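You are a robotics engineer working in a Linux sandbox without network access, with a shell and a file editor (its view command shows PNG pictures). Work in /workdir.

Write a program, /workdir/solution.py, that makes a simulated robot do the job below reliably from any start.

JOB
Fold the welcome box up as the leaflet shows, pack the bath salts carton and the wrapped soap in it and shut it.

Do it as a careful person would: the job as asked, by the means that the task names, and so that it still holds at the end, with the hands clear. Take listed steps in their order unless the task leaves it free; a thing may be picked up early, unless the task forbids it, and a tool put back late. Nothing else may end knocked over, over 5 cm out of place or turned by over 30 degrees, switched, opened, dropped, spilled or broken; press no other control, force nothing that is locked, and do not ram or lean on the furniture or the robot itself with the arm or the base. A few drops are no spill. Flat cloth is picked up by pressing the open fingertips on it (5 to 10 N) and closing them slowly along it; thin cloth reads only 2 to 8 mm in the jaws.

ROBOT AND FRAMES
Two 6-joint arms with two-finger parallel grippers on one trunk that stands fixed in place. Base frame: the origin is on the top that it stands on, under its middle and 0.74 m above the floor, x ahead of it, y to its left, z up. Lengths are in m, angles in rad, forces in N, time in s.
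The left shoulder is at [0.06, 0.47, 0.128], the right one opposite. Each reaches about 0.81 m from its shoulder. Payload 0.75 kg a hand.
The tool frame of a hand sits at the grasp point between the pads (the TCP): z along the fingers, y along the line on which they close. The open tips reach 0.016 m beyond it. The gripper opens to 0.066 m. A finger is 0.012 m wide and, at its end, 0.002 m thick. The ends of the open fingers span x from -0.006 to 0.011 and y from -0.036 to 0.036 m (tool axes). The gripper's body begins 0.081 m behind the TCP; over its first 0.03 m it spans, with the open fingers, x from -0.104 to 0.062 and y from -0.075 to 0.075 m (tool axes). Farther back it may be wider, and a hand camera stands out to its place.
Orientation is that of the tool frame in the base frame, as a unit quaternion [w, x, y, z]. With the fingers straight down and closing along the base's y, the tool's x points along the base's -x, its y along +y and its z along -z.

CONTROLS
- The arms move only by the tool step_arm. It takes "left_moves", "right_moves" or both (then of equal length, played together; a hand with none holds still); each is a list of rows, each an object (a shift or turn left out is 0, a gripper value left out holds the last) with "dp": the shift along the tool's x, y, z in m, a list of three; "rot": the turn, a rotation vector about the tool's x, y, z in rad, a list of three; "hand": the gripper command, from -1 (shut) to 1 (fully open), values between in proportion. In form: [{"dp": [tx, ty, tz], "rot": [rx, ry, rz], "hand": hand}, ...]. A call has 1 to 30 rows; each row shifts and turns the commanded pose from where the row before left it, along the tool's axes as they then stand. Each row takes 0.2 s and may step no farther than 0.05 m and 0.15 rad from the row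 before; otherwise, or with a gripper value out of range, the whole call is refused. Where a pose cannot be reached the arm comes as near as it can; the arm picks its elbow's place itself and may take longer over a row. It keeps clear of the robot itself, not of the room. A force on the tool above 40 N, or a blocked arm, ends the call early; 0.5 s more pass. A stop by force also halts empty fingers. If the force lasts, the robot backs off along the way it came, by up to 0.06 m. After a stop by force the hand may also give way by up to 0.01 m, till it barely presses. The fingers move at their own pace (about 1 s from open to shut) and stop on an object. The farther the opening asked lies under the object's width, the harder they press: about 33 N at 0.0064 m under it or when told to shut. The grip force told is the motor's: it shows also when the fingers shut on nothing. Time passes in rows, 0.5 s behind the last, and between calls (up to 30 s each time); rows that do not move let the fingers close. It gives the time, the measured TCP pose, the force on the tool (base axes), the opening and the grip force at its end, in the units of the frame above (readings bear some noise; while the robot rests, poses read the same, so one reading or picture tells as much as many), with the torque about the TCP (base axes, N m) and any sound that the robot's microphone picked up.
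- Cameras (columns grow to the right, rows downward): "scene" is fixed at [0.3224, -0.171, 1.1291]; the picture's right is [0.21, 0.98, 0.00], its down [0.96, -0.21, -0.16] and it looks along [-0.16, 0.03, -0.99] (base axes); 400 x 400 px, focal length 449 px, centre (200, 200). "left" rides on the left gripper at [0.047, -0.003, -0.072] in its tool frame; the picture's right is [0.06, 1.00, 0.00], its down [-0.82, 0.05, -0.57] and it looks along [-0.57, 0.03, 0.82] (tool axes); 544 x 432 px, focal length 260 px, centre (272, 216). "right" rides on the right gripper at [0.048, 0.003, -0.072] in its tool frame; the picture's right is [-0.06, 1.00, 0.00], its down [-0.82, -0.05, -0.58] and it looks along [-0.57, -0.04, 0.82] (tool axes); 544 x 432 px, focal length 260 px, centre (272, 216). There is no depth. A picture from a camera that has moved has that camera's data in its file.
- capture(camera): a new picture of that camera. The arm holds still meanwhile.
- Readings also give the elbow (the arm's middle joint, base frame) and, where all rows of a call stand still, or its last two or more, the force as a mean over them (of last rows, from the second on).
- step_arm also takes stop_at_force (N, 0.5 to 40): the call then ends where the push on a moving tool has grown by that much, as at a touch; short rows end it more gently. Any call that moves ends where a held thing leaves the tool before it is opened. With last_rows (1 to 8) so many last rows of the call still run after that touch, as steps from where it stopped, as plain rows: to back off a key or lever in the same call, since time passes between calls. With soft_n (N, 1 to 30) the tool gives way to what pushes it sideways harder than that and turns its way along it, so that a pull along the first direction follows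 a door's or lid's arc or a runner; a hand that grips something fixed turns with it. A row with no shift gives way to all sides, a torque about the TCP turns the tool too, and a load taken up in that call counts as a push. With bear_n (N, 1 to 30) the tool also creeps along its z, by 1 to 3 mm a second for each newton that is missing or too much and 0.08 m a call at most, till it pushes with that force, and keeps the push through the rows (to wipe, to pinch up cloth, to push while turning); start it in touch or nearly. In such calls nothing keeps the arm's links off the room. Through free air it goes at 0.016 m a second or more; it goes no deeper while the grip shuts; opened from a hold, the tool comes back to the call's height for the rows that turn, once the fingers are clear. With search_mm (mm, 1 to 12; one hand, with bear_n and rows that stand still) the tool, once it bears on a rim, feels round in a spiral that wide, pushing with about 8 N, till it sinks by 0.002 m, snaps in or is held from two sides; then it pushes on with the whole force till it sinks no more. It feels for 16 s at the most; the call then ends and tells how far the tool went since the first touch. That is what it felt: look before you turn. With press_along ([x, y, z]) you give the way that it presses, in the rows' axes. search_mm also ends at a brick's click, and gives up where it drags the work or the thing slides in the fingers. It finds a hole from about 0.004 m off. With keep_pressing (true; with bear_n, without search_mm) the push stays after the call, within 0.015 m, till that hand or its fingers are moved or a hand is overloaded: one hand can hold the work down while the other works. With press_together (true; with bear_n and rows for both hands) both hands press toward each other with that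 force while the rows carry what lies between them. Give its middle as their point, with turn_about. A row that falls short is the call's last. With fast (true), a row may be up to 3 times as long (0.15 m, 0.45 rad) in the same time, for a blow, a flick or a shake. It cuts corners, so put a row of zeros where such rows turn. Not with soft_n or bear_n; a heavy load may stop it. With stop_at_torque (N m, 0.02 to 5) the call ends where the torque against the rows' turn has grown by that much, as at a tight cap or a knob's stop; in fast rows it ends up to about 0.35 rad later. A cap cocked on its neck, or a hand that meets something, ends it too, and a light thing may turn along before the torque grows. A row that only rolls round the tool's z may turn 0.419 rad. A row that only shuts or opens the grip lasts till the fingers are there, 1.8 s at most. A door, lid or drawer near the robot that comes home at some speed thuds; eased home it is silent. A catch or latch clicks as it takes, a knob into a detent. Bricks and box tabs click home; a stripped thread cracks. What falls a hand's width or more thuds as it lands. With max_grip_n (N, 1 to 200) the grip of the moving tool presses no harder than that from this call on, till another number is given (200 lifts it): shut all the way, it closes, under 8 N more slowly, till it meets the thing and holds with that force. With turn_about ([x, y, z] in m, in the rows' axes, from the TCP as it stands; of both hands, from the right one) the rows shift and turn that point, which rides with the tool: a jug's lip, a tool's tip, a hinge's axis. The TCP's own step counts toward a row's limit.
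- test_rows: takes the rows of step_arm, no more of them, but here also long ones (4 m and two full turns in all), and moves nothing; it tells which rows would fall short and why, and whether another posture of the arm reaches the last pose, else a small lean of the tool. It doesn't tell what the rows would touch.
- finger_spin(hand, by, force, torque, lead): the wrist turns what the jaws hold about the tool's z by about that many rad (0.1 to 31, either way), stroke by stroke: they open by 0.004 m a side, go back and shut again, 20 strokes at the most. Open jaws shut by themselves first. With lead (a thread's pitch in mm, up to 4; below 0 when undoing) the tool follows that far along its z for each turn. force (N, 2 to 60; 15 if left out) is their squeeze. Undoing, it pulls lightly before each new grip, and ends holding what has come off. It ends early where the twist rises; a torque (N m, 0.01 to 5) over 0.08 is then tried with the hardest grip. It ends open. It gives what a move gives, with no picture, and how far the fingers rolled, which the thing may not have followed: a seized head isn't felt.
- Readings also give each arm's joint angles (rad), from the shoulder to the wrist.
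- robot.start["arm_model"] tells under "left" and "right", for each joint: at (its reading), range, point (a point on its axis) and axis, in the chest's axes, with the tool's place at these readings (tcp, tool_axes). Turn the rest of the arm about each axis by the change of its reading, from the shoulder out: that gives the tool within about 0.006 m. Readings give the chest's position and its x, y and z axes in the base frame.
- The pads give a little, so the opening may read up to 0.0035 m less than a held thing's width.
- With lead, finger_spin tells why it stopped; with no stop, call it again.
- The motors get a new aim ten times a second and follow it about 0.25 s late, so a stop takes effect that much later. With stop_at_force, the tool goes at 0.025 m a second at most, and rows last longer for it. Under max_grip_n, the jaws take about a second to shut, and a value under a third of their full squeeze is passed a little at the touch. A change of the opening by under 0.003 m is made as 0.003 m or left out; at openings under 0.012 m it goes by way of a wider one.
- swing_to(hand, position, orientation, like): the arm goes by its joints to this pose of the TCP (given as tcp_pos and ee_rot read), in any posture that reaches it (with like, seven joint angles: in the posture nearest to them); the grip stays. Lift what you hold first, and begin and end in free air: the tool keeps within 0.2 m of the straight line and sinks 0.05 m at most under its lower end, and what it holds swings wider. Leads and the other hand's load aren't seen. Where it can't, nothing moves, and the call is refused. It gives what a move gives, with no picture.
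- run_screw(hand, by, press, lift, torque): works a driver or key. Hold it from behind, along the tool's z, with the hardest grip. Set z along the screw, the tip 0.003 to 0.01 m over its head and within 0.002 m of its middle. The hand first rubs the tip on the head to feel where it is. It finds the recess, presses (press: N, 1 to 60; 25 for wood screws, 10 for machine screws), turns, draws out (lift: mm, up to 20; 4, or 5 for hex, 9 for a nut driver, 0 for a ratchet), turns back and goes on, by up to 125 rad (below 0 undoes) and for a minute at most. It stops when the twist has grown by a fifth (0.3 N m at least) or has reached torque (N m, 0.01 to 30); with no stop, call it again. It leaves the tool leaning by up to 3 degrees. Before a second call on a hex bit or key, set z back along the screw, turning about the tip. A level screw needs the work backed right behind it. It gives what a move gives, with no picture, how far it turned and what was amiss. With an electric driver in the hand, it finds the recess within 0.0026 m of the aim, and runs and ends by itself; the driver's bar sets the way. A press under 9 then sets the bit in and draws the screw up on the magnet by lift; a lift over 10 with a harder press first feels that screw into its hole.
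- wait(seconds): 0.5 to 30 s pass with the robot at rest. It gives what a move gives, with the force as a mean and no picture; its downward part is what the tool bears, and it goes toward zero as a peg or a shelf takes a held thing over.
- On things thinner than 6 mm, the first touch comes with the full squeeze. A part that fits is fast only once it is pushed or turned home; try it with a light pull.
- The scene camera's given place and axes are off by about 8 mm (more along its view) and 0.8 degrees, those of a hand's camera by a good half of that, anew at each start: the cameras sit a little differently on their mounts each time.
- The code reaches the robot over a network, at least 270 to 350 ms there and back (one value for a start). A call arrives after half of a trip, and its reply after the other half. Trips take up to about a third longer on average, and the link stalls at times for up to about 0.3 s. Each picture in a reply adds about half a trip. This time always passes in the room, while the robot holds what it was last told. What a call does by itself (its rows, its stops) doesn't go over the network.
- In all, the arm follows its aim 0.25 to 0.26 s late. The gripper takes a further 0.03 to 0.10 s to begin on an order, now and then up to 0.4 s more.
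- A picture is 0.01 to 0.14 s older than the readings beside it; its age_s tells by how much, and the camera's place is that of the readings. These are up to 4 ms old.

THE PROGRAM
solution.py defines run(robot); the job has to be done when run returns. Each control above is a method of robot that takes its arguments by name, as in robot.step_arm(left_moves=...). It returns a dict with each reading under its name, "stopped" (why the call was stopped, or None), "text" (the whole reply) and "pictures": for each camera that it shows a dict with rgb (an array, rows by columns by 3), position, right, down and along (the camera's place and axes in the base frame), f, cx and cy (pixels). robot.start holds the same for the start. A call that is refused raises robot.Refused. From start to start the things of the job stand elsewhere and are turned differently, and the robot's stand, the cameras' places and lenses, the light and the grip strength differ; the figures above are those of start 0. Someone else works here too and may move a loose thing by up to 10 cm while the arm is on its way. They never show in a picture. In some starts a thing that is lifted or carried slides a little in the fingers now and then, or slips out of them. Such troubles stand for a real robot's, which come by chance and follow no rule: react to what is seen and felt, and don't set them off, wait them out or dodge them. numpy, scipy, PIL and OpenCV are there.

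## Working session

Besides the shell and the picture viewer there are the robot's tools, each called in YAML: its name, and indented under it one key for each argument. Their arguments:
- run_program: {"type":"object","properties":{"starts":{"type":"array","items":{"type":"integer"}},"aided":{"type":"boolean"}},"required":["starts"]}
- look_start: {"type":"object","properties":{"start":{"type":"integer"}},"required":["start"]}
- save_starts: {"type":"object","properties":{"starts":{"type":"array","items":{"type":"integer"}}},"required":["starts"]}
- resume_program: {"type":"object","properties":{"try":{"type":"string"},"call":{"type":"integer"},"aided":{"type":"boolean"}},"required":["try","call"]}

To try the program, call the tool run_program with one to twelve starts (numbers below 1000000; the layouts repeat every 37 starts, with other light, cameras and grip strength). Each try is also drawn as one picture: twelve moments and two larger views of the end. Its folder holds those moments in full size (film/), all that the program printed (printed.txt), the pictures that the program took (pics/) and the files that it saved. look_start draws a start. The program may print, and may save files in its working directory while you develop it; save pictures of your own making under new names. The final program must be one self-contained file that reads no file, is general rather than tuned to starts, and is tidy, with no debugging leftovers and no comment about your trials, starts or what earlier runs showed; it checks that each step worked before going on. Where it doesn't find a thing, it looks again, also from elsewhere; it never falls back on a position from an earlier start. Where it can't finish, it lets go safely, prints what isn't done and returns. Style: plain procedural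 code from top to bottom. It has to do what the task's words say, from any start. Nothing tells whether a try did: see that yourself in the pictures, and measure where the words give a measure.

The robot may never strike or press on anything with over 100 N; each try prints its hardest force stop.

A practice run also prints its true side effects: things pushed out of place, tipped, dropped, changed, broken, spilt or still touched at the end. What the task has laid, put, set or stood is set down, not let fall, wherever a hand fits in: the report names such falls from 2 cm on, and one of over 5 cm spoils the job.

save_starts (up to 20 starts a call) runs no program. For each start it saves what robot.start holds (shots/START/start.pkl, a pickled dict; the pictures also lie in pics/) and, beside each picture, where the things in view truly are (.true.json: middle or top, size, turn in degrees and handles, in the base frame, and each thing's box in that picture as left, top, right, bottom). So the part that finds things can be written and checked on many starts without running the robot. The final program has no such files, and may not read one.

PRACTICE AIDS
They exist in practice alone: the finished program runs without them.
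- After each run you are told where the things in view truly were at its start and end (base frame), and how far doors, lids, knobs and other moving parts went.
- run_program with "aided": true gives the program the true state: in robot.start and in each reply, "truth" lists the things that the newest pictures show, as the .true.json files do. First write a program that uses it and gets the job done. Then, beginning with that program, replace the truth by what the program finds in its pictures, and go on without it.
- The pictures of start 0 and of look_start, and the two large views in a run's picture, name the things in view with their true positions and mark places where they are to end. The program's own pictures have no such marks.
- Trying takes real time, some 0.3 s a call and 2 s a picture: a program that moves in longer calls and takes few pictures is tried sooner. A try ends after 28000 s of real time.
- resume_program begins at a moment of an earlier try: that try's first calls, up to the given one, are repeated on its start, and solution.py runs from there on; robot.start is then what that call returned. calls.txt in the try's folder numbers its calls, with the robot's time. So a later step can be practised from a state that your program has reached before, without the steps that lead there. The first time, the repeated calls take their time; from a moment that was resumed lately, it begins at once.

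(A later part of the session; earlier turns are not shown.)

```bash
cd /workdir && sed -n 1,420p src/steps.py
```

```text
# ---------------------------------------------------------------- handling the card
# A state is a pose of the box, taken from where it now lies, with its fold angles.
# The poses of a way are in the box's frame. Each hand works at the end of the box that is nearer to it.

HEEL = np.array([0.0085, 0, 0.016])
NARROW = 0.002
HERE = np.eye(4)
SIDE_WALL = ("outer", "rim", "inner")
EARS = ("front ear", "back ear")


def side_of(hand):
    return 1 if (hand == "left") == (world["facing"] > 0) else -1


def sided(name, hand):
    return name + ("+" if side_of(hand) > 0 else "-")


def latched(hand):
    return world["tabs"][hand] >= 2


def begun(hand):
    return world["angles"][sided("outer", hand)] > 25


def state(pose=HERE, **angles):
    return pose, dict(world["angles"], **angles)


def sweep(start, end, step=10):
    return np.linspace(start, end, int(abs(end - start) / step) + 2)


def leaning(place, side, lean, azimuth, roll=0, point=TIP):
    """The tool standing on a place and leaning out over one end of the box."""
    out = np.array([side * cos(azimuth), sin(azimuth), 0])
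    z = -out * sin(lean) - EZ * cos(lean)
    return tool_pose(place, z, rot(z * np.radians(side * roll)) @ (out * cos(lean) - EZ * sin(lean)), point)


def plan(hand, options, states, gap, box=None, things=None):
    box = world["box"] if box is None else box
    return best_way(hand, [(cost, box @ np.array(poses), label) for cost, poses, label in options],
                    [box_points(box @ pose, angles) for pose, angles in states], gap,
                    surroundings(hand) if things is None else things)


def watch(hand):
    """Bring the hand to where its camera has the box in view."""
    side, options = side_of(hand), []
    for azimuth, far in product((-30, -15, 0, 20), (0.17, 0.22, 0.28)):
        place = [side * far * cos(azimuth), far * sin(azimuth), 0.13 + far / 2]
        options.append((0.004 * abs(azimuth + 30) + far, [leaning(place, side, 25, azimuth)], None))
    _, Q, _ = plan(hand, options, [state()], FULL_GAP, things=surroundings(hand) + [0, 0, 0, 0.02])
    try:
        travel(hand, REST[hand] if Q is None else Q[0])
    except Trouble:
        rest(hand)


def look(worked=()):
    """Measure the box's place and folds; those just worked on may have come to any angle."""
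    for hand in HANDS:
        if not arms[hand]["at work"]:
            watch(hand)
    fixed = {sided(name, hand) for hand in HANDS for name in SIDE_WALL + EARS if latched(hand)}
    world["angles"].update(dict.fromkeys(fixed, 90.0))
    doubts = {name: 100 if name in worked else 15 for name, angle in world["angles"].items()
              if name not in fixed and (angle or name in worked)}
    views, expected = take_views(), world["angles"]
    for attempt in range(4):
        if attempt == 2:
            views, world["angles"] = views[:2] + overview(), expected
            seek_box(views)
        fit_box(views, dict.fromkeys(doubts, 100) if attempt == 3 else doubts)
        if agreement(views) > (0.53, 0.42, 0.5, 0.33)[attempt]:
            return views
    raise Trouble("the box is not in sight")


def approach(hand, options, states, gap, things=None):
    """Bring the hand to the start of the best way and see that the box is still there; gives the way's label."""
    _, Q, label = plan(hand, options, states, gap, things=things)
    if Q is None:
        raise NoRoom("no room for the %s hand" % hand)
    travel(hand, Q[0], gap)
    if not arms[other(hand)]["at work"] and agreement([take_view(other(hand)), take_view("scene")]) < 0.25:
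        raise Trouble("the box is no longer where it was")
    arms[hand]["at work"] = True
    return label


def follow(hand, poses, step=0.015):
    move(hand, [world["box"] @ T for T in poses], step)


def work_card(hand, way):
    """Follow poses, each with its opening, while the card slides between the fingers."""
    for T, gap in way:
        for attempt in range(3):
            try:
                move(hand, [world["box"] @ T], 0.008, None if gap == arms[hand]["gap"] else gap)
                break
            except Trouble as trouble:
                if "left the tool" not in str(trouble) or attempt == 2:
                    raise


def pinches(panel, spots, states):
    """Ways to lead a panel through states, pinched at one of the spots (cost, x, y, heading) on the flat blank."""
    frames = [pose @ panel_frames(angles)[panel] for pose, angles in states]
    middle = 2 * CARD if panel.startswith("outer") else CARD / 2
    options = []
    for cost, x, y, heading in spots:
        z = np.array([cos(heading), sin(heading), 0])
        for flip in (1, -1):
            grasp = tool_pose([x, y, middle], z, flip * np.cross(EZ, z))
            poses = [F @ grasp for F in frames]
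            options.append((cost, [drawn_back(poses[0], 0.05), *poses, drawn_back(poses[-1], 0.05)], grasp))
    return options


def pinch(hand, panel, spots, states, gap=0.04):
    arms[hand]["holds"] = panel, approach(hand, pinches(panel, spots, states), states[:1] + states, gap)
    lead(hand, states[:1])
    shut, least = (0.0025, 0.0042) if panel.startswith("outer") else (0, 0.0004)
    set_gap(hand, shut)
    if felt_gap(hand) < least:
        raise Trouble("the %s hand missed the card" % hand)


def holding(hand, states):
    panel, grasp = arms[hand]["holds"]
    return [pose @ panel_frames(angles)[panel] @ grasp for pose, angles in states]


def lead(hand, states):
    follow(hand, holding(hand, states))
    world["angles"] = dict(states[-1][1])


def let_set(seconds=2):
    """Give an overbent crease time to take its set."""
    act("wait", seconds=seconds)


def let_go(hand):
    """Ease off, open and draw back; a stop on the way is no reason to stay."""
    arm = arms[hand]
    for _ in range(3):
        if not arm["at work"]:
            return
        with suppress(Trouble):
            if arm["push"].any():
                move(hand, [shifted(aim(hand), z=0 if "holds" in arm else 0.004)], 0.002, push=np.zeros(3))
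            if arm.pop("holds", None):
                set_gap(hand, max(arm["gap"], 0.032))
            move(hand, [drawn_back(aim(hand), 0.055)], 0.02)
            arm["at work"] = False
    if arm["at work"]:
        raise Trouble("the %s hand cannot get clear" % hand)


def let_go_both():
    for hand in sorted(HANDS, key=lambda hand: arms[hand]["push"].any()):
        let_go(hand)


def presses(hand, spots, azimuths, leans=(20, 30, 39)):
    """Ways to put the fingertips on flat card; fingers that lean farther can catch in it."""
    side = side_of(hand)
    return [(0.05 * k, [shifted(T, z=0.05), T], T) for k, (x, y) in enumerate(spots) for azimuth in azimuths for lean in leans
            for roll in (0, 75) for T in [leaning([side * x, y, CARD], side, lean, azimuth, roll, HEEL)]]


def hold_down(hand, states, leans=(30, 20)):
    """Pin the box to the table by this hand's side wall: press on it while it lies flat, pinch it once it stands."""
    side = side_of(hand)
    if latched(hand):
        spots = [(0.1 * k, side * (0.113 + lean / 7500), -lean / 1200, 90 + side * (90 - lean)) for k, lean in enumerate(leans)]
        pinch(hand, sided("outer", hand), spots, states, 0.032)
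        bear(hand, 7)
    elif begun(hand):
        raise NoRoom("the %s hand has nothing to hold the box by" % hand)
    else:
        T = approach(hand, presses(hand, [(0.125, 0), (0.165, -0.02)], (0, -25)), states, NARROW)
        press_on(hand, world["box"] @ T, 8)


# ---------------------------------------------------------------- the front and back walls

def station():
    """Where the box is made up: midway between the arms, with room for the lid behind it."""
    ahead = world["clutter"][abs(world["clutter"][:, 1]) < 0.25, 0].min(initial=1.0)
    return on_table(0.26 if world["facing"] else np.clip(ahead - 0.17, 0.177, 0.19), 0, world["facing"] - np.pi / 2)


def away_from(goal, distance, turn):
    offset = inv(goal) @ world["box"]
    return np.linalg.norm(offset[:2, 3]) > distance or abs(yaw_of(offset)) > np.radians(turn)


def card_room(poses, angles, all_lifted=False):
    """The card's room to the robot's feet, under which it passes unless lifted, and to the clutter, at poses (x, y, yaw)."""
    points = box_points(HERE, angles)
    points = points[points[:, 2] < 0.06][::3]
    feet, clutter = from_map(world["room"], placed(poses, points)).transpose(2, 0, 1)
    return np.c_[feet[:, (points[:, 2] > 0.003) | all_lifted].min(1), clutter.min(1)]


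def front_spots(hand, leans=range(-20, 50, 10)):
    side = side_of(hand)
    return [(0.003 * abs(lean), side * 0.045, -0.093, 90 + side * lean) for lean in leans]


def overhang(box, hand):
    return -inland(apply(box, [side_of(hand) * 0.045, -0.093, 0]))


def rising():
    return [state(front=angle) for angle in (20, 40, 65, 90, 115)]


def edge_place():
    """A hand and a place at the table's edge, to which the blank can slide, where that hand can raise the front wall."""
    best, states = (-np.inf, None, None), rising()
    for hand in HANDS:
        out = (overhang(world["box"], hand) - 0.036) * np.cos(world["facing"])
        shifts = [(out, y) for y in sorted(np.arange(-0.15, 0.16, 0.015), key=abs)]
        for shift in [(0, 0)] + shifts if abs(out) < 0.014 else shifts:
            box, cost = shifted(world["box"], *shift), 0.3 * any(shift) + 2 * abs(shift[1])
            way_in = card_room(np.linspace(flat_pose(box), [station()[0, 3], *flat_pose(box)[1:]], 12), states[3][1])
            room = min(way_in[:, 0].min() / 0.02, way_in[0, 1] / 0.02, 1)
            if room > 0.2 and room - cost > best[0]:
                ease, _, _ = plan(hand, pinches("front", front_spots(hand, range(-20, 70, 10)), states), states[:1] + states,
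                                  FULL_GAP, box, scenery())
                best = max(best, (min(ease, room) - cost, hand, box), key=lambda way: way[0])
    if best[1] is None:
        raise Trouble("no place to take hold of the front wall")
    return best[1:]


def raised_card():
    card = box_points(world["box"], world["angles"])
    return balls(card[card[:, 2] > 0.012])


def drag(spots, shifts, soundings=0):
    """Press shut fingertips on one of either hand's spots and draw them along by one of the (cost, shift), which it gives."""
    ways = {hand: [] for hand in HANDS}
    for hand, (cost, shift), off, pushed, lean in product(HANDS, shifts, (0, -35, 35, -70, 70), (0, 180), (35, 20)):
        for k, spot in enumerate(spots[hand]):
            T = leaning(spot, 1, lean, np.degrees(np.arctan2(shift[1], shift[0])) + side_of(hand) * off + pushed, 0, HEEL)
            poses = [shifted(T, z=0.05), T, shifted(T, *shift), shifted(T, *shift + 0.05 * EZ)]
            ways[hand].append((cost + 0.05 * k + 0.005 * abs(off) + 1.5 * (lean < 35), poses, (T, shift)))
    fixed = np.r_[scenery(), raised_card()]
    hand = max(HANDS, key=lambda hand: plan(hand, ways[hand], [state()], NARROW, things=fixed)[0])
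    rest(other(hand))
    T, shift = approach(hand, ways[hand], [state()], NARROW, np.r_[surroundings(hand), raised_card()])
    met = feel_down(hand, soundings, 0.002, 6)
    press_on(hand, shifted(aim(hand), z=0.003) if met else world["box"] @ T, 13)
    move(hand, [shifted(aim(hand), *world["box"][:3, :3] @ shift)], 0.012)
    return world["box"][:3, :3] @ shift


def slide(goal):
    """Draw the flat blank along the table."""
    spots = {hand: [(side_of(hand) * 0.04, y, CARD) for y in (0.035, 0.15)] for hand in HANDS}
    drag(spots, [(0, (inv(world["box"]) @ goal)[:3, 3] * 1.1)])
    world["box"] = goal


def raise_front():
    """Slide the front wall out over the table's edge; once it is there, pinch it and bend it up."""
    hand, goal = edge_place()
    if clear_way([world["box"], goal]):
        return
    if away_from(goal, 0.001, 1):
        return slide(goal)
    rest(other(hand))
    pinch(hand, "front", front_spots(hand, range(-20, 70, 10)), rising(), FULL_GAP)
    lead(hand, [state(front=angle) for angle in [*sweep(20, 115, 6), *sweep(110, 65, 6)]])


def tipping():
    """The floor tipped up and over the back wall, which stays on the table."""
    return [state(turn_about(PANELS["back"]["pivot"], EX, -np.radians(angle)), back=angle,
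                  front=np.interp(angle, (100, 140), (90, 120)) - angle) for angle in range(0, 141, 5)]


def back_presses(hand):
    return presses(hand, [(0.06, 0.104), (0.06, 0.125)], (0, 10, 20, 30, 45, 60))


def tipping_ease(box, hand):
    """How freely this hand could tip the floor there while the other holds the back wall down."""
    states, things = [state()] + tipping()[::4], scenery()
    ease, Q, _ = plan(hand, pinches("front", front_spots(hand), states), states[:1] + states, 0.035, box, things)
    if Q is None:
        return ease
    things = np.concatenate([things] + [arm_balls(hand, q, 0) for q in Q[2:8]])
    return min(ease, plan(other(hand), back_presses(other(hand)), states[1:7:5], NARROW, box, things)[0])


def route_to(goal):
    """The arc to a place (x, y, yaw) that leaves the box most room, or None where there is too little."""
    straight, angles = np.linspace(flat_pose(world["box"]), goal, 13), state(front=85)[1]
    bulge = sin(np.linspace(0, 180, 13))[:, None]

    def score(bends):
        room = card_room((straight + bulge * bends[:, None]).reshape(-1, 3), angles).reshape(len(bends), -1)
        return -np.exp(-room / 0.005).mean(1) - np.linalg.norm(bends * [1, 1, 0.1], axis=1)

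    route = straight + bulge * search(score, (0, 0, 0), (0.08, 0.08, 0.6), (0.02, 0.02, 0.15), 3)[0]
    room = card_room(route, angles).min(1)
    return [on_table(*pose) for pose in route] if room.min() > min(room[0], 0) - 0.003 else None


def tipping_place():
    """A hand and a place, here or as near as can be, with room to tip the floor over."""
    here = flat_pose(world["box"])
    places = np.r_[[here], flat_pose(station()) + np.mgrid[-0.2:0.2:0.01, -0.2:0.2:0.01, -0.63:0.64:0.07].reshape(3, -1).T]
    room = np.concatenate([card_room(part, state(front=90)[1], True).min(1) for part in np.array_split(places, 30)])
    merit = 15 * np.minimum(room, 0.016) - np.linalg.norm((places - here) * [1, 1, 0.1], axis=1)
    merit[0] += 0.03
    merit[(room < 0.002) | (inland(places) < 0)] = -np.inf
    best = (-np.inf, None, None)
    while merit.max() > -np.inf and best[0] < 0.5:
        place, staying = places[merit.argmax()], merit.argmax() == 0
        box, route = on_table(*place), route_to(place)
        if route:
            best = max(best, *[(tipping_ease(box, hand) + 0.35 * staying, hand, box) for hand in HANDS], key=lambda way: way[0])
        judged = 0.005 if staying else 0.02 if route else 0.04
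        merit[np.linalg.norm((places - place) * [1, 1, 0.2], axis=1) < judged] = -np.inf
    if best[1] is None:
        raise NoRoom("no room to fold the back wall")
    return best[1:]


def carry(goal):
    """Pinch the front wall and slide the box to a place, or as far toward it as one hand can."""
    box, upright, route = world["box"], max(world["angles"]["front"], 85), route_to(flat_pose(goal))
    if not route:
        raise NoRoom("no room to move the box")
    if clear_way(route):
        return

    def way(count):
        poses = inv(box) @ np.array(route[:count])
        return [state()] + [state(pose, front=upright) for pose in poses] + [state(poses[-1])]

    def merit(choice):
        hand, count = choice
        some = way(count)[::2]
        return 0.22 * count + plan(hand, pinches("front", front_spots(hand), some), some[:1] + some, 0.035, things=scenery())[0]

    hand, count = max(product(HANDS, (13, 9, 5)), key=merit)
    rest(other(hand))
    pinch(hand, "front", front_spots(hand), way(count)[::2], 0.035)
    lead(hand, way(count))
    world["box"] = route[count - 1]


def steer(hand, goal):
    """Shift the pinched box until it is seen at a place close by."""
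    for _ in range(3):
        if away_from(goal, 0.003, 1):
            move(hand, [goal @ inv(world["box"]) @ aim(hand)], 0.005)
            world["box"] = goal
            look()
    if away_from(goal, 0.008, 3):
        raise Trouble("the box does not follow the %s hand" % hand)


def fold_back():
    """Crease the back wall by tipping the floor over it, at a place with room for that."""
    hand, goal = tipping_place()
    if away_from(goal, 0.03, 8):
        return carry(goal)
    if clear_way([world["box"], goal]):
        return
    holder, states, there = other(hand), tipping(), inv(world["box"]) @ goal
    rest(holder)
    pinch(hand, "front", front_spots(hand), [state()] + [(there @ pose, angles) for pose, angles in states[::4]], 0.035)
    lead(hand, [state(front=angle) for angle in sweep(world["angles"]["front"], 90, 6)])
    steer(hand, goal)
    swept = [arm_balls(hand, inverse(hand, world["box"] @ T), 0) for T in holding(hand, states[:21:4])]
    _, Q, T = plan(holder, back_presses(holder), states[:21:20], NARROW, things=np.concatenate([surroundings(holder)] + swept))
    if Q is None:
        raise NoRoom("no room to hold the back wall down")
    travel(holder, Q[0], NARROW)
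    arms[holder]["at work"] = True
    press_on(holder, world["box"] @ T, 8)
    lead(hand, states[:21])
    bear(hand, 6)
    move(holder, [drawn_back(aim(holder), 0.05)], push=np.zeros(3))
    let_go(holder)
    travel(holder, REST[holder], box=world["box"] @ states[20][0])
    lead(hand, states[21:])
    let_set()
    push_down(hand, 0)  # a floor that is pushed down on its way back shoves the box along
    lead(hand, [(shifted(pose, z=0.004 * (angles["back"] > 60)), angles) for pose, angles in states[::-1]])
    world["angles"].update(back=62, lid=5)
    lead(hand, [state(front=angle) for angle in [*sweep(90, 120, 6), *sweep(114, 62, 6)]])


def pushing(panel, side, angles, first, last, face=-1):
    """The way of shut fingertips that push a panel round its crease, from a first to a last touch (x, y, lean, azimuth)."""
    way = []
    for angle, (x, y, lean, azimuth) in zip(angles, np.linspace(first, last, len(angles))):
        F = panel_frames(state(**{panel: angle})[1])[panel]
        T = leaning(apply(F, [side * x, y, CARD * (face > 0)]), side, lean, azimuth)
        T = shifted(T, *face * F[:3, 2] * (abs(F[:3, 2] @ T[:3, :2]) @ [0.0085, 0.003]))
        way.append(shifted(T, z=max(0.013 - apply(T, TIP)[2], 0)))
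    return way
```

```bash
cd /workdir && sed -n 420,1000p src/steps.py
```

```text
def push_over(hand, panel, bend, touches, behind=0.0, farther=()):
    """Push a panel well past square, and farther until it resists, so that it springs back to about square."""
    side, now = side_of(hand), world["angles"][panel]
    angles, options = sweep(now - 24, bend, 8), []
    for k, (first, last) in enumerate(touches):
        way = pushing(panel, side, angles, first, last)
        back = [T for T, angle in zip(way, angles) if angle > 64][::-1]
        way.insert(0, shifted(way[0], y=behind))
        options.append((0.03 * k, [drawn_back(way[0], 0.05)] + way, (way, back, last)))
    way, back, last = approach(hand, options, [state(**{panel: max(angle, now)}) for angle in [now, now, *angles]], NARROW)
    follow(hand, way, 0.025)
    free = felt_force(hand)[2]
    for T in pushing(panel, side, farther, last, last):
        if felt_force(hand)[2] - free < 9:
            follow(hand, [T])
    let_set(3)
    follow(hand, back, 0.025)
    world["angles"][panel] = 88
    let_go(hand)


def square_front(hand):
    touches = [((x, -0.102, *first), (x, -0.102, *last)) for x in (0.035, 0.055)
               for first in ((45, -50), (45, -30), (36, -60)) for last in ((30, -10), (22, -10))]
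    hold_down(other(hand), [state(), state(front=150)])
    push_over(hand, "front", 144, touches, farther=range(146, 165, 2))
    world["angles"].update({sided("front ear", each): -9 for each in HANDS})


def straighten_front(hand):
    states = [state(front=angle) for angle in sweep(world["angles"]["front"], 88, 6)]
    hold_down(other(hand), states)
    pinch(hand, "front", front_spots(hand), states, 0.035)
    lead(hand, states)


def fold_front_ear(hand):
    side, ear = side_of(hand), sided("front ear", hand)
    wall, now = world["angles"]["front"], world["angles"][ear]
    over = [state(front=np.interp(angle, (now, now + 35), (wall, 82)), **{ear: angle}) for angle in sweep(now, 150)]
    back = [state(front=np.interp(angle, (88, 150), (88.5, 82)), **{ear: angle}) for angle in sweep(140, 88)]
    hold_down(other(hand), [state()])
    spots = [(0.01 * abs(lean), side * 0.12, -0.083, 90 + side * lean) for lean in range(-10, 30, 10)]
    pinch(hand, ear, spots, over + back, 0.035)
    lead(hand, over)
    let_set()
    lead(hand, back)
    let_go(hand)


def fold_back_ear(hand):
    touches = [((0.123, 0.088, *first), (0.123, 0.076, *last))
               for first in ((45, 0), (38, 10), (54, -10), (36, -5), (34, -15)) for last in ((45, -20), (45, -45), (26, -35))]
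    hold_down(other(hand), [state()])
    push_over(hand, sided("back ear", hand), 150, touches, behind=0.022)


# ---------------------------------------------------------------- the side walls

# The inner fingertip's way under the flat side wall (or astride a half-folded one), over the ears and down inside:
# distance from the box's middle (mm), height (mm), lean (degrees), opening (mm).
# It lifts the wall under its outer panel and passes close over its top, so that the creases give from the floor upward,
# and it rises at the end, which lifts the tabs over the floor.
FROM_FLAT = [(235, 50, 45, 2), (215, 14, 45, 2), (142, 12, 45, 2), (137, 31, 45, 2), (126, 49, 45, 2), (114, 63, 42, 2),
             (102, 73, 38, 2), (88, 76, 36, 2), (79, 74, 34, 2), (73, 70, 32, 2), (59, 79, 20, 40), (54, 76, 21, 66),
             (47, 69, 22, 62)]
FROM_HALF = [(117, 109, 35, 62), (88, 68, 35, 62), (70, 68, 30, 58), (55, 66, 24, 56)]
INSIDE = [(41, 58, 13, 58), (40, 45, 12, 53), (44, 31, 8, 46), (56, 20, 2, 33), (67, 16, -3, 23), (73, 17, -3, 16),
          (78, 20, -2, 10), (81, 22, 0, 4.5)]


def side_pose(side, tilt, out, height, lean=0, gap=0, y=-13):
    place = np.array([side * (out + cos(lean) * gap / 2), y, height - sin(lean) * gap / 2]) / 1000
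    return tool_pose(place, [-side * sin(lean), tilt, -cos(lean)], EY)


def rolls(hand):
    """The box rolled onto its other end, so that a fingertip can slip under this hand's side wall."""
    side = side_of(hand)
    return [turn_about(np.array([-side * 0.0857, 0, 0]), -side * EY, np.radians(angle)) for angle in (0, 5, 10, 15)]


def hold_back_wall(hand):
    """Stand the back wall up by its ear and bear down on that."""
    side, ear, angles = side_of(hand), sided("back ear", hand), world["angles"]
    up = [state(back=angle, **{ear: np.interp(angle, (angles["back"], 92), (angles[ear], 90))})
          for angle in sweep(angles["back"], 94.5, 6)]
    pinch(hand, ear, [(0.01 * abs(lean - 40), side * 0.115, 0.085, -90 - side * lean) for lean in range(30, 50, 5)],
          up + [(pose, up[-1][1]) for pose in rolls(other(hand))], 0.035)
    lead(hand, up)
    bear(hand, 7)


def square_back_wall(hand):
    """See how far the back wall has given way in the hand's grip, and stand it up again."""
    look()
    ear, _ = arms[hand]["holds"]
    arms[hand]["holds"] = ear, inv(world["box"] @ panel_frames(world["angles"])[ear]) @ aim(hand)
    lead(hand, [state(back=angle) for angle in sweep(world["angles"]["back"], 93, 4)])


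def lean_lid_back(hand):
    """Bend the lid back, so that its wings are out of the side walls' way."""
    now, options = world["angles"]["lid"], []
    angles = sweep(now + 14, -36)
    for k, touch in enumerate(product([0.03], [0.205], (40, 30, 52), (-45, -60, -30))):
        way = pushing("lid", side_of(hand), angles, touch, touch, 1)
        options.append((0.03 * k, [drawn_back(way[0], 0.05)] + way, way))
    way = approach(hand, options, [state(lid=min(angle, now)) for angle in [now, *angles]], NARROW)
    follow(hand, way)
    let_set()
    follow(hand, way[:1:-1])
    world["angles"]["lid"] = -16
    let_go(hand)


def press_till_click(hand, most):
    for more in np.arange(3, most + 1, 3) - arms[hand]["push"][2]:
        if not latched(hand) and felt_force(hand)[2] < 24:
            push_down(hand, more)


def press_tabs_home(hand):
    """Press on the rim of a side wall that stays shut but has not clicked."""
    T = side_pose(side_of(hand), 0.2, 83.3, 59, y=0)
    world["pressed"] = True
    if not latched(other(hand)):
        hold_back_wall(other(hand))
    approach(hand, [(0, [drawn_back(T, 0.04), T], None)], [state()], 0)
    press_on(hand, world["box"] @ T, 10)
    press_till_click(hand, 21)
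    world["tabs"][hand] += 0.7  # tabs that stay silent under three such presses are home already


def fold_side(hand):
    """Stand a side wall up, roll it in over the ears and lock its tabs in the floor."""
    side, holder = side_of(hand), other(hand)
    world.update(locking=hand, pressed=False)
    if latched(holder):
        hold_down(holder, [state(pose) for pose in rolls(hand)], (11, 20))
    else:
        hold_back_wall(holder)
    if world["angles"]["lid"] + world["angles"]["back"] > 83:
        lean_lid_back(hand)
    if not latched(holder):
        square_back_wall(holder)
    flat = not begun(hand)
    rows, options = (FROM_FLAT if flat else FROM_HALF) + INSIDE, []
    for k, (tilt, roll) in enumerate(((0.2, 0), (-0.1, 1.2), (0.02, 1.1), (-0.2, 1.3))):
        way = [(side_pose(side, np.interp(lean, (18, 33), (0.2, tilt)), out, height, lean, gap)
                @ turn_about(TIP, side * EZ, np.interp(out, (90, 145), (0, roll))), gap / 1000)
               for out, height, lean, gap in rows]
        options.append((0.05 * k, [T for T, _ in way], way))
    way = approach(hand, options, [state()], rows[0][3] / 1000)
    if flat:
        lead(holder, [state(pose) for pose in rolls(hand)])
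        follow(hand, [T for T, _ in way[1:3]])
        lead(holder, [state(pose) for pose in rolls(hand)[::-1]])
    work_card(hand, way[3 if flat else 1:-len(INSIDE)])
    if not latched(holder):
        push_down(holder, 0)  # a back wall that leans in would be in the rim's way
        lead(holder, [state(back=91)])
    work_card(hand, way[-len(INSIDE):])
    if felt_gap(hand) > 0.009:
        set_gap(hand, FULL_GAP)
        raise Trouble("the side wall did not close")
    world["angles"].update({sided(name, hand): 90.0 for name in SIDE_WALL})
    if not latched(holder):
        let_go(holder)
    follow(hand, [side_pose(side, 0.2, 83.3, 8)], 0.002)
    press_till_click(hand, 12)
    move(hand, [true_pose(hand)], push=np.zeros(3))
    set_gap(hand, 0.04 if latched(hand) else FULL_GAP)
    move(hand, [drawn_back(aim(hand), 0.02)])
    let_go(hand)


# ---------------------------------------------------------------- the carton and the soap

SEATS = {SALTS: (-0.03, 0.004), SOAP: (0.032, 0.004)}
OVER_WALL = 0.078
TOP_FACE = np.array([(x, y, 0.5) for x in np.linspace(-0.5, 0.5, 9) for y in np.linspace(-0.5, 0.5, 6)])
GRIP_ZONE = np.array([[(-0.026, -0.036, -0.05), (0.026, 0.036, 0.045)]])


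def packed(name, slack=0.0):
    """Whether an item lies in the box, clear of where the wings and the tuck flap go."""
    if name not in world["items"]:
        return False
    corners = apply(inv(world["box"]) @ world["items"][name], block_corners(item_block(name)))
    return (abs(corners[:, :2] - [0, 0.005]) - slack < [0.07, 0.055]).all()


def find_item(name):
    if not any(note_item(views, name) for views in look_round()):
        raise Trouble("the %s is not in sight" % name)


def lifted(pose, height):
    """Higher up, and a little away from the lid."""
    return shifted(pose, *world["box"][:3, :3] @ [0, -0.1 * height, height])


def obstacles(name):
    return np.r_[scenery(), item_balls(name), balls(box_points(world["box"], world["angles"]))]


def routes_to(name, goals):
    """Free routes (cost, poses) for an item to any of the goals (cost, pose), the lower the better."""
    start, things, routes = world["items"][name], obstacles(name), []
    side = np.sign((inv(world["box"]) @ start)[0, 3])

    def room(poses):
        return min(block_distance(pose, item_block(name), things) for pose in poses)

    for (cost, goal), turn, low in product(goals, (0, np.pi), (0.032, OVER_WALL)):
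        end = goal @ frame(rz(turn))
        above = lifted(end, OVER_WALL)
        ways = [(0, [lifted(end, low)])]
        for far, forward_by in ((0.18, 0.02), (0.26, 0.02), (0.2, 0.05)):
            beside = shifted(end, *world["box"][:3, :3] @ [side * far, -forward_by, 0])
            ways.append((far / 3, [shifted(beside, z=low), shifted(beside, z=OVER_WALL), above]))
        for extra, stops in ways:
            way = lines([shifted(start, z=low)] + stops, 0.025)
            if room(way) > min(0.01, room([start, above]) - 0.005):
                routes.append((cost + extra + 3 * low + 0.002 * len(way), [start, *way, end]))
    return routes


def carries(name, routes):
    """Ways to take an item by its long sides and carry it along one of the routes."""
    options = []
    for cost, route in routes:
        poses = np.array([shifted(route[0], z=0.07), *route, lifted(route[-1], OVER_WALL)])
        for lean, flip in product((0, -5, 5, -12, 12, -20, 20), (1, -1)):
            grasp = tool_pose([-0.006 * np.sign(lean), 0, 0.005 - ITEMS[name][2] / 2], [sin(lean), 0, -cos(lean)], flip * EX)
            options.append((cost + 0.004 * abs(lean), poses @ grasp, (grasp, route)))
    return options


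def gripping(hand):
    return link["reply"][hand + "_grasp_force"] > 4


def room_beside(name, points):
    """How far points round an item, in its own frame, are from the other item."""
    places = balls(apply(world["items"][name], points))
    others = {each: pose for each, pose in world["items"].items() if each != name}
    return min((block_distance(pose, item_block(each), places) for each, pose in others.items()), default=1.0)


def huddled(name):
    """Whether an item lies on the table on or against the other one."""
    return room_beside(name, TOP_FACE * ITEMS[name]) < 0.016 and not packed(name, 0.03)


def grip_shift(name):
    """From the item's middle to where the fingers pass the other item, or else stay above it."""
    def room(along):
        return min(room_beside(name, [(along + x, y, 0) for x in (-0.01, 0.01) for y in (-0.036, -0.025, 0.025, 0.036)]), 0.008)

    along = max((0, -0.012, 0.012, -0.022, 0.022), key=lambda along: room(along) - 0.15 * abs(along))
    return along, 0, 0.016 * (room(along) < -0.002)


def finger_room(name, pose):
    return block_distance(pose, GRIP_ZONE, np.r_[scenery(), item_balls(name), raised_card()])


def draw_out(name):
    """Draw an item that cannot be picked up where it lies toward more room."""
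    start, things, shifts = world["items"][name], obstacles(name), []
    for heading, distance in product(range(0, 360, 30), (0.07, 0.03)):
        shift = distance * np.array([cos(heading), sin(heading), 0])
        end = shifted(start, *world["box"][:3, :3] @ shift)
        rooms = [block_distance(pose, item_block(name) * [1, 1, 4], things) for pose in lines([start, end], 0.008)]
        gain = finger_room(name, end) - finger_room(name, start)
        if min(rooms) > min(rooms[0], 0.003) - 0.002 and gain > 0.003 and inland(end[:3, 3]) > 0.06:
            shifts.append((-30 * gain - 10 * np.mean(rooms), shift))
    if not shifts or packed(name, 0.03) and all(map(latched, HANDS)):
        raise NoRoom("no room to draw the %s out" % name)
    top = apply(inv(world["box"]) @ start, EZ * ITEMS[name] / 2)
    world["items"][name] = shifted(start, *drag(dict.fromkeys(HANDS, [top]), shifts, 21))


def reach_for(name, goals):
    """Bring a hand over an item that it can carry to a goal; gives the hand, the grasp and the route."""
    size, card = ITEMS[name], box_points(HERE, world["angles"])
    lid = balls(apply(world["box"], card[card[:, 2] > 0.062] * [1.2, 1, 1]))
    for _ in range(2):
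        start, options = world["items"][name], carries(name, routes_to(name, goals))
        rest_both()
        ways = {hand: best_way(hand, options, [apply(world["box"], card)], size[1], np.r_[surroundings(hand, name), lid])
                for hand in HANDS}
        hand = max(HANDS, key=lambda hand: ways[hand][0])
        _, Q, label = ways[hand]
        if Q is None or block_distance(start, GRIP_ZONE, raised_card()) < 0:
            raise NoGrasp("no room to pick up the %s" % name)
        travel(hand, Q[0])
        views = [take_view(hand), take_view("scene")]
        seen, fit = find_block(views, name, size, start, 0.03)
        if fit < 0.3:
            arms[hand]["balked"].append(Q[0])
            break
        world["items"][name] = seen
        for each in set(world["items"]) - {name}:
            note_item(views, each)
            if share(views[:1], each, apply(seen, TOP_FACE * size * [0.85, 0.85, 1])).mean() > 0.05:
                raise Trouble("the %s lies under the %s" % (name, each))
        if abs(yaw_of(inv(start) @ seen)) < 0.25:
            return hand, *label
    del world["items"][name]
    raise Trouble("the %s is not seen where it was" % name)


def put(name, goals):
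    """Pick an item up, carry it low, and set it down at one of the goals."""
    (hand, grasp, route), size = reach_for(name, goals), ITEMS[name]
    grasp = shifted(grasp, *grip_shift(name))
    seen = world["items"].pop(name)
    arms[hand]["at work"] = True
    set_gap(hand, FULL_GAP if finger_room(name, seen) > 0.01 else size[1] + 0.009)
    move(hand, [shifted(seen, z=0.05) @ grasp, shifted(seen, z=0.036) @ grasp])
    if feel_down(hand, 10, 0.0028, 7):
        raise Trouble("the %s hand came down on something at the %s" % (hand, name))
    move(hand, [seen @ grasp])
    set_gap(hand, size[1] - 0.005)
    if not gripping(hand) or felt_gap(hand) > size[1] + 0.006:
        set_gap(hand, FULL_GAP)
        raise Trouble("the %s hand missed the %s" % (hand, name))
    world["not set down"].add(name)
    try:
        move(hand, [pose @ grasp for pose in route[1:-1] + [shifted(route[-1], z=0.01)]], 0.026)
    except Trouble:
        if gripping(hand):
            reached = np.argmin([np.linalg.norm(pose @ grasp - aim(hand)) for pose in route])
            move(hand, [pose @ grasp for pose in route[reached::-1]])
            set_gap(hand, FULL_GAP)
        raise
    with suppress(Trouble):
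        move(hand, [route[-1] @ grasp], 0.003)
    set_gap(hand, size[1] + 0.006)
    world["not set down"].remove(name)
    move(hand, [lifted(route[-1], OVER_WALL) @ grasp])
    arms[hand]["at work"] = False
    world["items"][name] = shifted(on_table(*flat_pose(route[-1])), z=size[2] / 2)


def set_aside(name, near, kept_clear):
    """Lay an item down within easy reach, close to a pose and away from the given balls."""
    places = plane(near[:2, 3], 0.36, 0.03).reshape(-1, 3) + EZ * ITEMS[name][2] / 2
    things = np.r_[scenery(), item_balls(name), kept_clear]
    reach = cdist(places[:, :2], [SHOULDER[hand][:2] for hand in HANDS]).min(1)
    free = (cdist(places, things[:, :3]) - things[:, 3]).min(1) > 0.075
    free &= (inland(places) > 0.08) & (abs(reach - 0.33) < 0.12) & (abs(places[:, 1]) < 0.42)
    goals = [(np.linalg.norm(place - near[:3, 3]), frame(near[:3, :3], place)) for place in places[free]]
    try:
        put(name, sorted(goals, key=lambda goal: goal[0])[:12:3])
    except NoGrasp:
        draw_out(name)


def part_items(name):
    set_aside(name, world["items"][name], balls(box_points(world["box"], world["angles"]) * [1, 1, 0]))


def clear_way(poses):
    """Set aside an item that lies where the card goes along these poses or on to the station; tells if there was one."""
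    if all(map(latched, HANDS)):
        return False
    blank = box_points(HERE, dict(world["angles"], front=0))[::3] * [1.15, 1, 0]
    swept = balls(np.concatenate([apply(pose, blank) for pose in lines(poses + [station()], 0.03)]))
    for name, pose in world["items"].items():
        if block_distance(pose, item_block(name), swept) < 0.012:
            set_aside(name, pose, swept[::2])
            return True
    return False


def free_item(name):
    """Make room round an item that the box hems in: lean the lid back, or move the box away and fetch the item out."""
    hand = HANDS[int(world["items"][name][1, 3] < 0)]
    if world["angles"]["lid"] + world["angles"]["back"] > 81:
        hold_down(other(hand), [state()])
        lean_lid_back(hand)
    elif not away_from(station(), 0.05, 15):
        carry(station() @ frame(p=(-0.1 * side_of(hand), 0, 0)))
    else:
        set_aside(name, station() @ on_table(0.22 * side_of(hand), 0, np.pi / 2), balls(box_points(station(), world["angles"])))
        carry(station())


def pack(name):
    """Lay an item at a free end of the box: the far one first, so that the second need not pass over it."""
    (x, y), start = SEATS[name], world["items"][name]
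    z = CARD + ITEMS[name][2] / 2 + 0.002
    seats = [world["box"] @ frame(ry(-np.sign(at) * 0.08) @ rz(np.pi / 2), (at, y, z)) for at in (x, -x)]
    seats.sort(key=lambda seat: -np.linalg.norm((seat - start)[:2, 3]))
    try:
        put(name, [(0, max(seats, key=lambda seat: min(block_distance(seat, item_block(name), item_balls(name)), 0.008)))])
    except NoGrasp:
        if packed(name, 0.03):
            raise
        if finger_room(name, start) < 0.005:
            draw_out(name)
        else:
            free_item(name)


# ---------------------------------------------------------------- the lid

def lid_down():
    return world["angles"]["lid"] + world["angles"]["back"] > 176


def fold_wing(hand):
    side, wing, angles = side_of(hand), sided("wing", hand), world["angles"]
    over = [state(lid=np.interp(angle, (20, 90), (angles["lid"], -8)), tuck=angles["tuck"] - 35 * (angle > 115),
                  **{wing: angle}) for angle in sweep(angles[wing], 135)]
    back = [state(lid=-8, **{wing: angle}) for angle in sweep(125, 80)]
    hold_down(other(hand), [state()])
    spots = [(0.01 * abs(lean - 30), side * 0.11, 0.192, -90 - side * lean) for lean in range(10, 50, 10)]
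    pinch(hand, wing, spots, over + back[2:])
    lead(hand, over)
    let_set()
    lead(hand, back)
    let_go(hand)


def fold_tuck(hand):
    side, angles = side_of(hand), world["angles"]
    over = [state(tuck=angle, lid=np.interp(angle, (60, 123), (angles["lid"], -29))) for angle in sweep(angles["tuck"], 123)]
    back = [state(tuck=angle, lid=np.interp(angle, (75, 123), (-3, -29))) for angle in sweep(115, 75)]
    hold_down(other(hand), [state()])
    spots = [(0.01 * abs(lean - 40), side * 0.015, 0.257, -90 - side * lean) for lean in range(30, 55, 5)]
    pinch(hand, "tuck", spots, over + back)
    lead(hand, over)
    let_set()
    lead(hand, back)
    let_go(hand)


def squeeze_wing(hand):
    """Squeeze a wing flat onto the lid from the side, so that it stays turned in past square."""
    side, wing, options = side_of(hand), sided("wing", hand), []
    lid = panel_frames(world["angles"])["lid"]
    for lean in (15, 25, 35):
        for flip in (1, -1):
            way = []
            for angle in sweep(world["angles"][wing] - 12, 169, 14):
                behind = np.interp(angle, (100, 150), (0.014, 0))
                gap = 0.032 * sin(angle) + CARD + behind
                place = [side * (0.0775 + 0.032 * cos(angle)), 0.174, gap / 2 - behind]
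                way.append((lid @ tool_pose(place, [-side * cos(lean), -sin(lean), 0], flip * EY), gap))
            options.append((0.01 * abs(lean - 25), [drawn_back(way[0][0], 0.04)] + [T for T, _ in way], way))
    hold_down(other(hand), [state()])
    way = approach(hand, options, [state()], 0.05)
    work_card(hand, way)
    let_set()
    work_card(hand, way[-2:0:-1])
    world["angles"][wing] = 99
    let_go(hand)


def closing(side, flip, tilt):
    """The open hand's way that brings the lid over, turns the tuck flap in behind the front wall and presses both home."""
    def astride(behind, before):
        z = np.cross(unit(behind - before), EX) * cos(tilt) - side * EX * sin(tilt)
        return tool_pose((behind + before) / 2, z, flip * EX), np.linalg.norm(behind - before)

    def spot(panel, y, lid, tuck):
        return apply(panel_frames(state(lid=lid, tuck=tuck)[1])[panel], [0, y, 0])

    tuck = world["angles"]["tuck"]
    over = [(lid, tuck) for lid in sweep(min(world["angles"]["lid"] - 4, 45), 52, 14)]
    tucking = [(52, tuck), (52, 90), (55, 112), (62, 114), (67, 112), (71, 104)]
    home = [(74, 98), (80, 95), (85, 92), (88, 90), (90, 90), (91.5, 90)]
    span = FULL_GAP * np.array([0, cos(8), -sin(8)])
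    way = [astride(tip, tip - span) for tip in [spot("lid", 0.2086, *each) for each in over]]
    way += [astride(spot("lid", 0.1926, *each), spot("tuck", 0.2526, *each)) for each in tucking]
    way += [astride(tip, tip - 0.05 * EY) for tip in [spot("lid", 0.1976, *each) for each in home]]
    return way, [state(lid=lid, tuck=tuck) for lid, tuck in over[:1] + over + tucking + home]


def shut_lid(hand):
    side, holder, options = side_of(hand), other(hand), []
    rims = [(0.01 * abs(lean - 45), [drawn_back(T, 0.05), T], T) for lean in (38, 45, 52) for flip in (1, -1)
            for T in [tool_pose([-side * 0.084, -0.01, 0.0585], [side * sin(lean), 0, -cos(lean)], flip * EY)]]
    press_on(holder, world["box"] @ approach(holder, rims, [state()], 0), 7)
    for flip in (1, -1):
        for tilt in (8, 16, 24):
            way, states = closing(side, flip, tilt)
            options.append((0.005 * tilt, [drawn_back(way[0][0], 0.06)] + [T for T, _ in way], way))
    work_card(hand, approach(hand, options, states, FULL_GAP))
    let_set()
    world["angles"].update(dict.fromkeys(("lid", "tuck", "wing+", "wing-"), 90.0))
    let_go(hand)


# ---------------------------------------------------------------- the job

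def next_step(tries):
    """The first thing that is not yet as the leaflet shows it: its name, what it changes, its step and argument."""
    angles = world["angles"]

    def short(fold, good, enough):
        return angles[fold] < (good if tries[fold] < 2 else enough)

    def in_turn(name, right_first=False):
        return HANDS[(tries[name] + right_first) % 2]

    tray = all(map(latched, HANDS))
    if tray and lid_down():
        return None
    for name in ITEMS:
        if name not in world["items"] and (tray or tries[name + " found"] < 2):
            return name + " found", [], find_item, name
    if any(map(huddled, world["items"])) and (turn := tries["items apart"]) < 6:
        return "items apart", list(ITEMS), draw_out if turn % 3 == 2 else part_items, (SOAP, SALTS)[turn % 2]
    for name in ITEMS:
        laid = name not in world["not set down"] or tries[name + " packed"] > 4
        if tray and not (laid and packed(name, min(0.006 * (tries[name + " packed"] - 1), 0.03))):
            return name + " packed", [name], pack, name
    ears_flat = max(angles[sided(ear, hand)] for ear in EARS for hand in HANDS) < 30
    if angles["front"] < 30 and ears_flat:
        return "front wall up", ["front"], raise_front
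    if angles["back"] < 50 and ears_flat:
        return "back wall up", ["front", "back"], fold_back
    if away_from(station(), *((0.008, 3) if world.get("cramped") else (0.025, 8))) and angles["lid"] < 30:
        return "box between the arms", [], carry, station()
    if short("front", 82, 60) and ears_flat:
        return "front", ["front"], square_front, in_turn("front", world["box"][1, 3] < -0.008)
    for hand in HANDS:
        for ear, step in zip(EARS, (fold_front_ear, fold_back_ear)):
            if short(sided(ear, hand), 72, 62) and all(latched(each) or not begun(each) for each in HANDS):
                return sided(ear, hand), [sided(ear, hand)], step, hand
    askew = abs(angles["front"] - 88) > 3 and not any(map(latched, HANDS))
    if askew and tries["front square"] < 2 + tries[sided("side wall", "left")]:
        return "front square", ["front"], straighten_front, next(filter(begun, HANDS), in_turn("front square"))
    for hand in HANDS:
        folds = [sided(name, hand) for name in SIDE_WALL]
        if not latched(hand):
            standing = angles[folds[0]] > 83 and not world.get("pressed")
            return sided("side wall", hand), folds, press_tabs_home if standing else fold_side, hand
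    for hand in HANDS:
        if angles[sided("wing", hand)] < 55:
            return sided("wing crease", hand), [sided("wing", hand), "lid"], fold_wing, hand
    if short("tuck", 55, 40):
        return "tuck", ["tuck", "lid"], fold_tuck, in_turn("tuck")
    for hand in HANDS:
        if short(sided("wing", hand), 89, 84) or not tries[sided("wing", hand)]:
            return sided("wing", hand), [sided("wing", hand), "lid"], squeeze_wing, hand
    return "lid shut", ["lid"], shut_lid, in_turn("lid shut")


def do_job(tries):
    while step := next_step(tries):
        name, changed, action, *arguments = step
        tries[name] += 1
        if tries[name] > (14 if name.endswith(("wall up", "packed")) else 7):
            raise Trouble("the step '%s' keeps failing" % name)
        aboard = {item: inv(world["box"]) @ pose for item, pose in world["items"].items()
                  if tries[item + " packed"] and packed(item, 0.03) and item not in changed}
        try:
            world["cramped"] = False
            action(*arguments)
        except Trouble as trouble:
            print("%s: %s" % (name, trouble))
            world["cramped"] = isinstance(trouble, NoRoom)
        let_go_both()
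        views = look(changed)
        for item in list(world["items"]):
            del tries[item + " found"]
            if item in aboard:
                world["items"][item] = world["box"] @ aboard[item]
            if not note_item(views, item) and item in changed:
                del world["items"][item]
```

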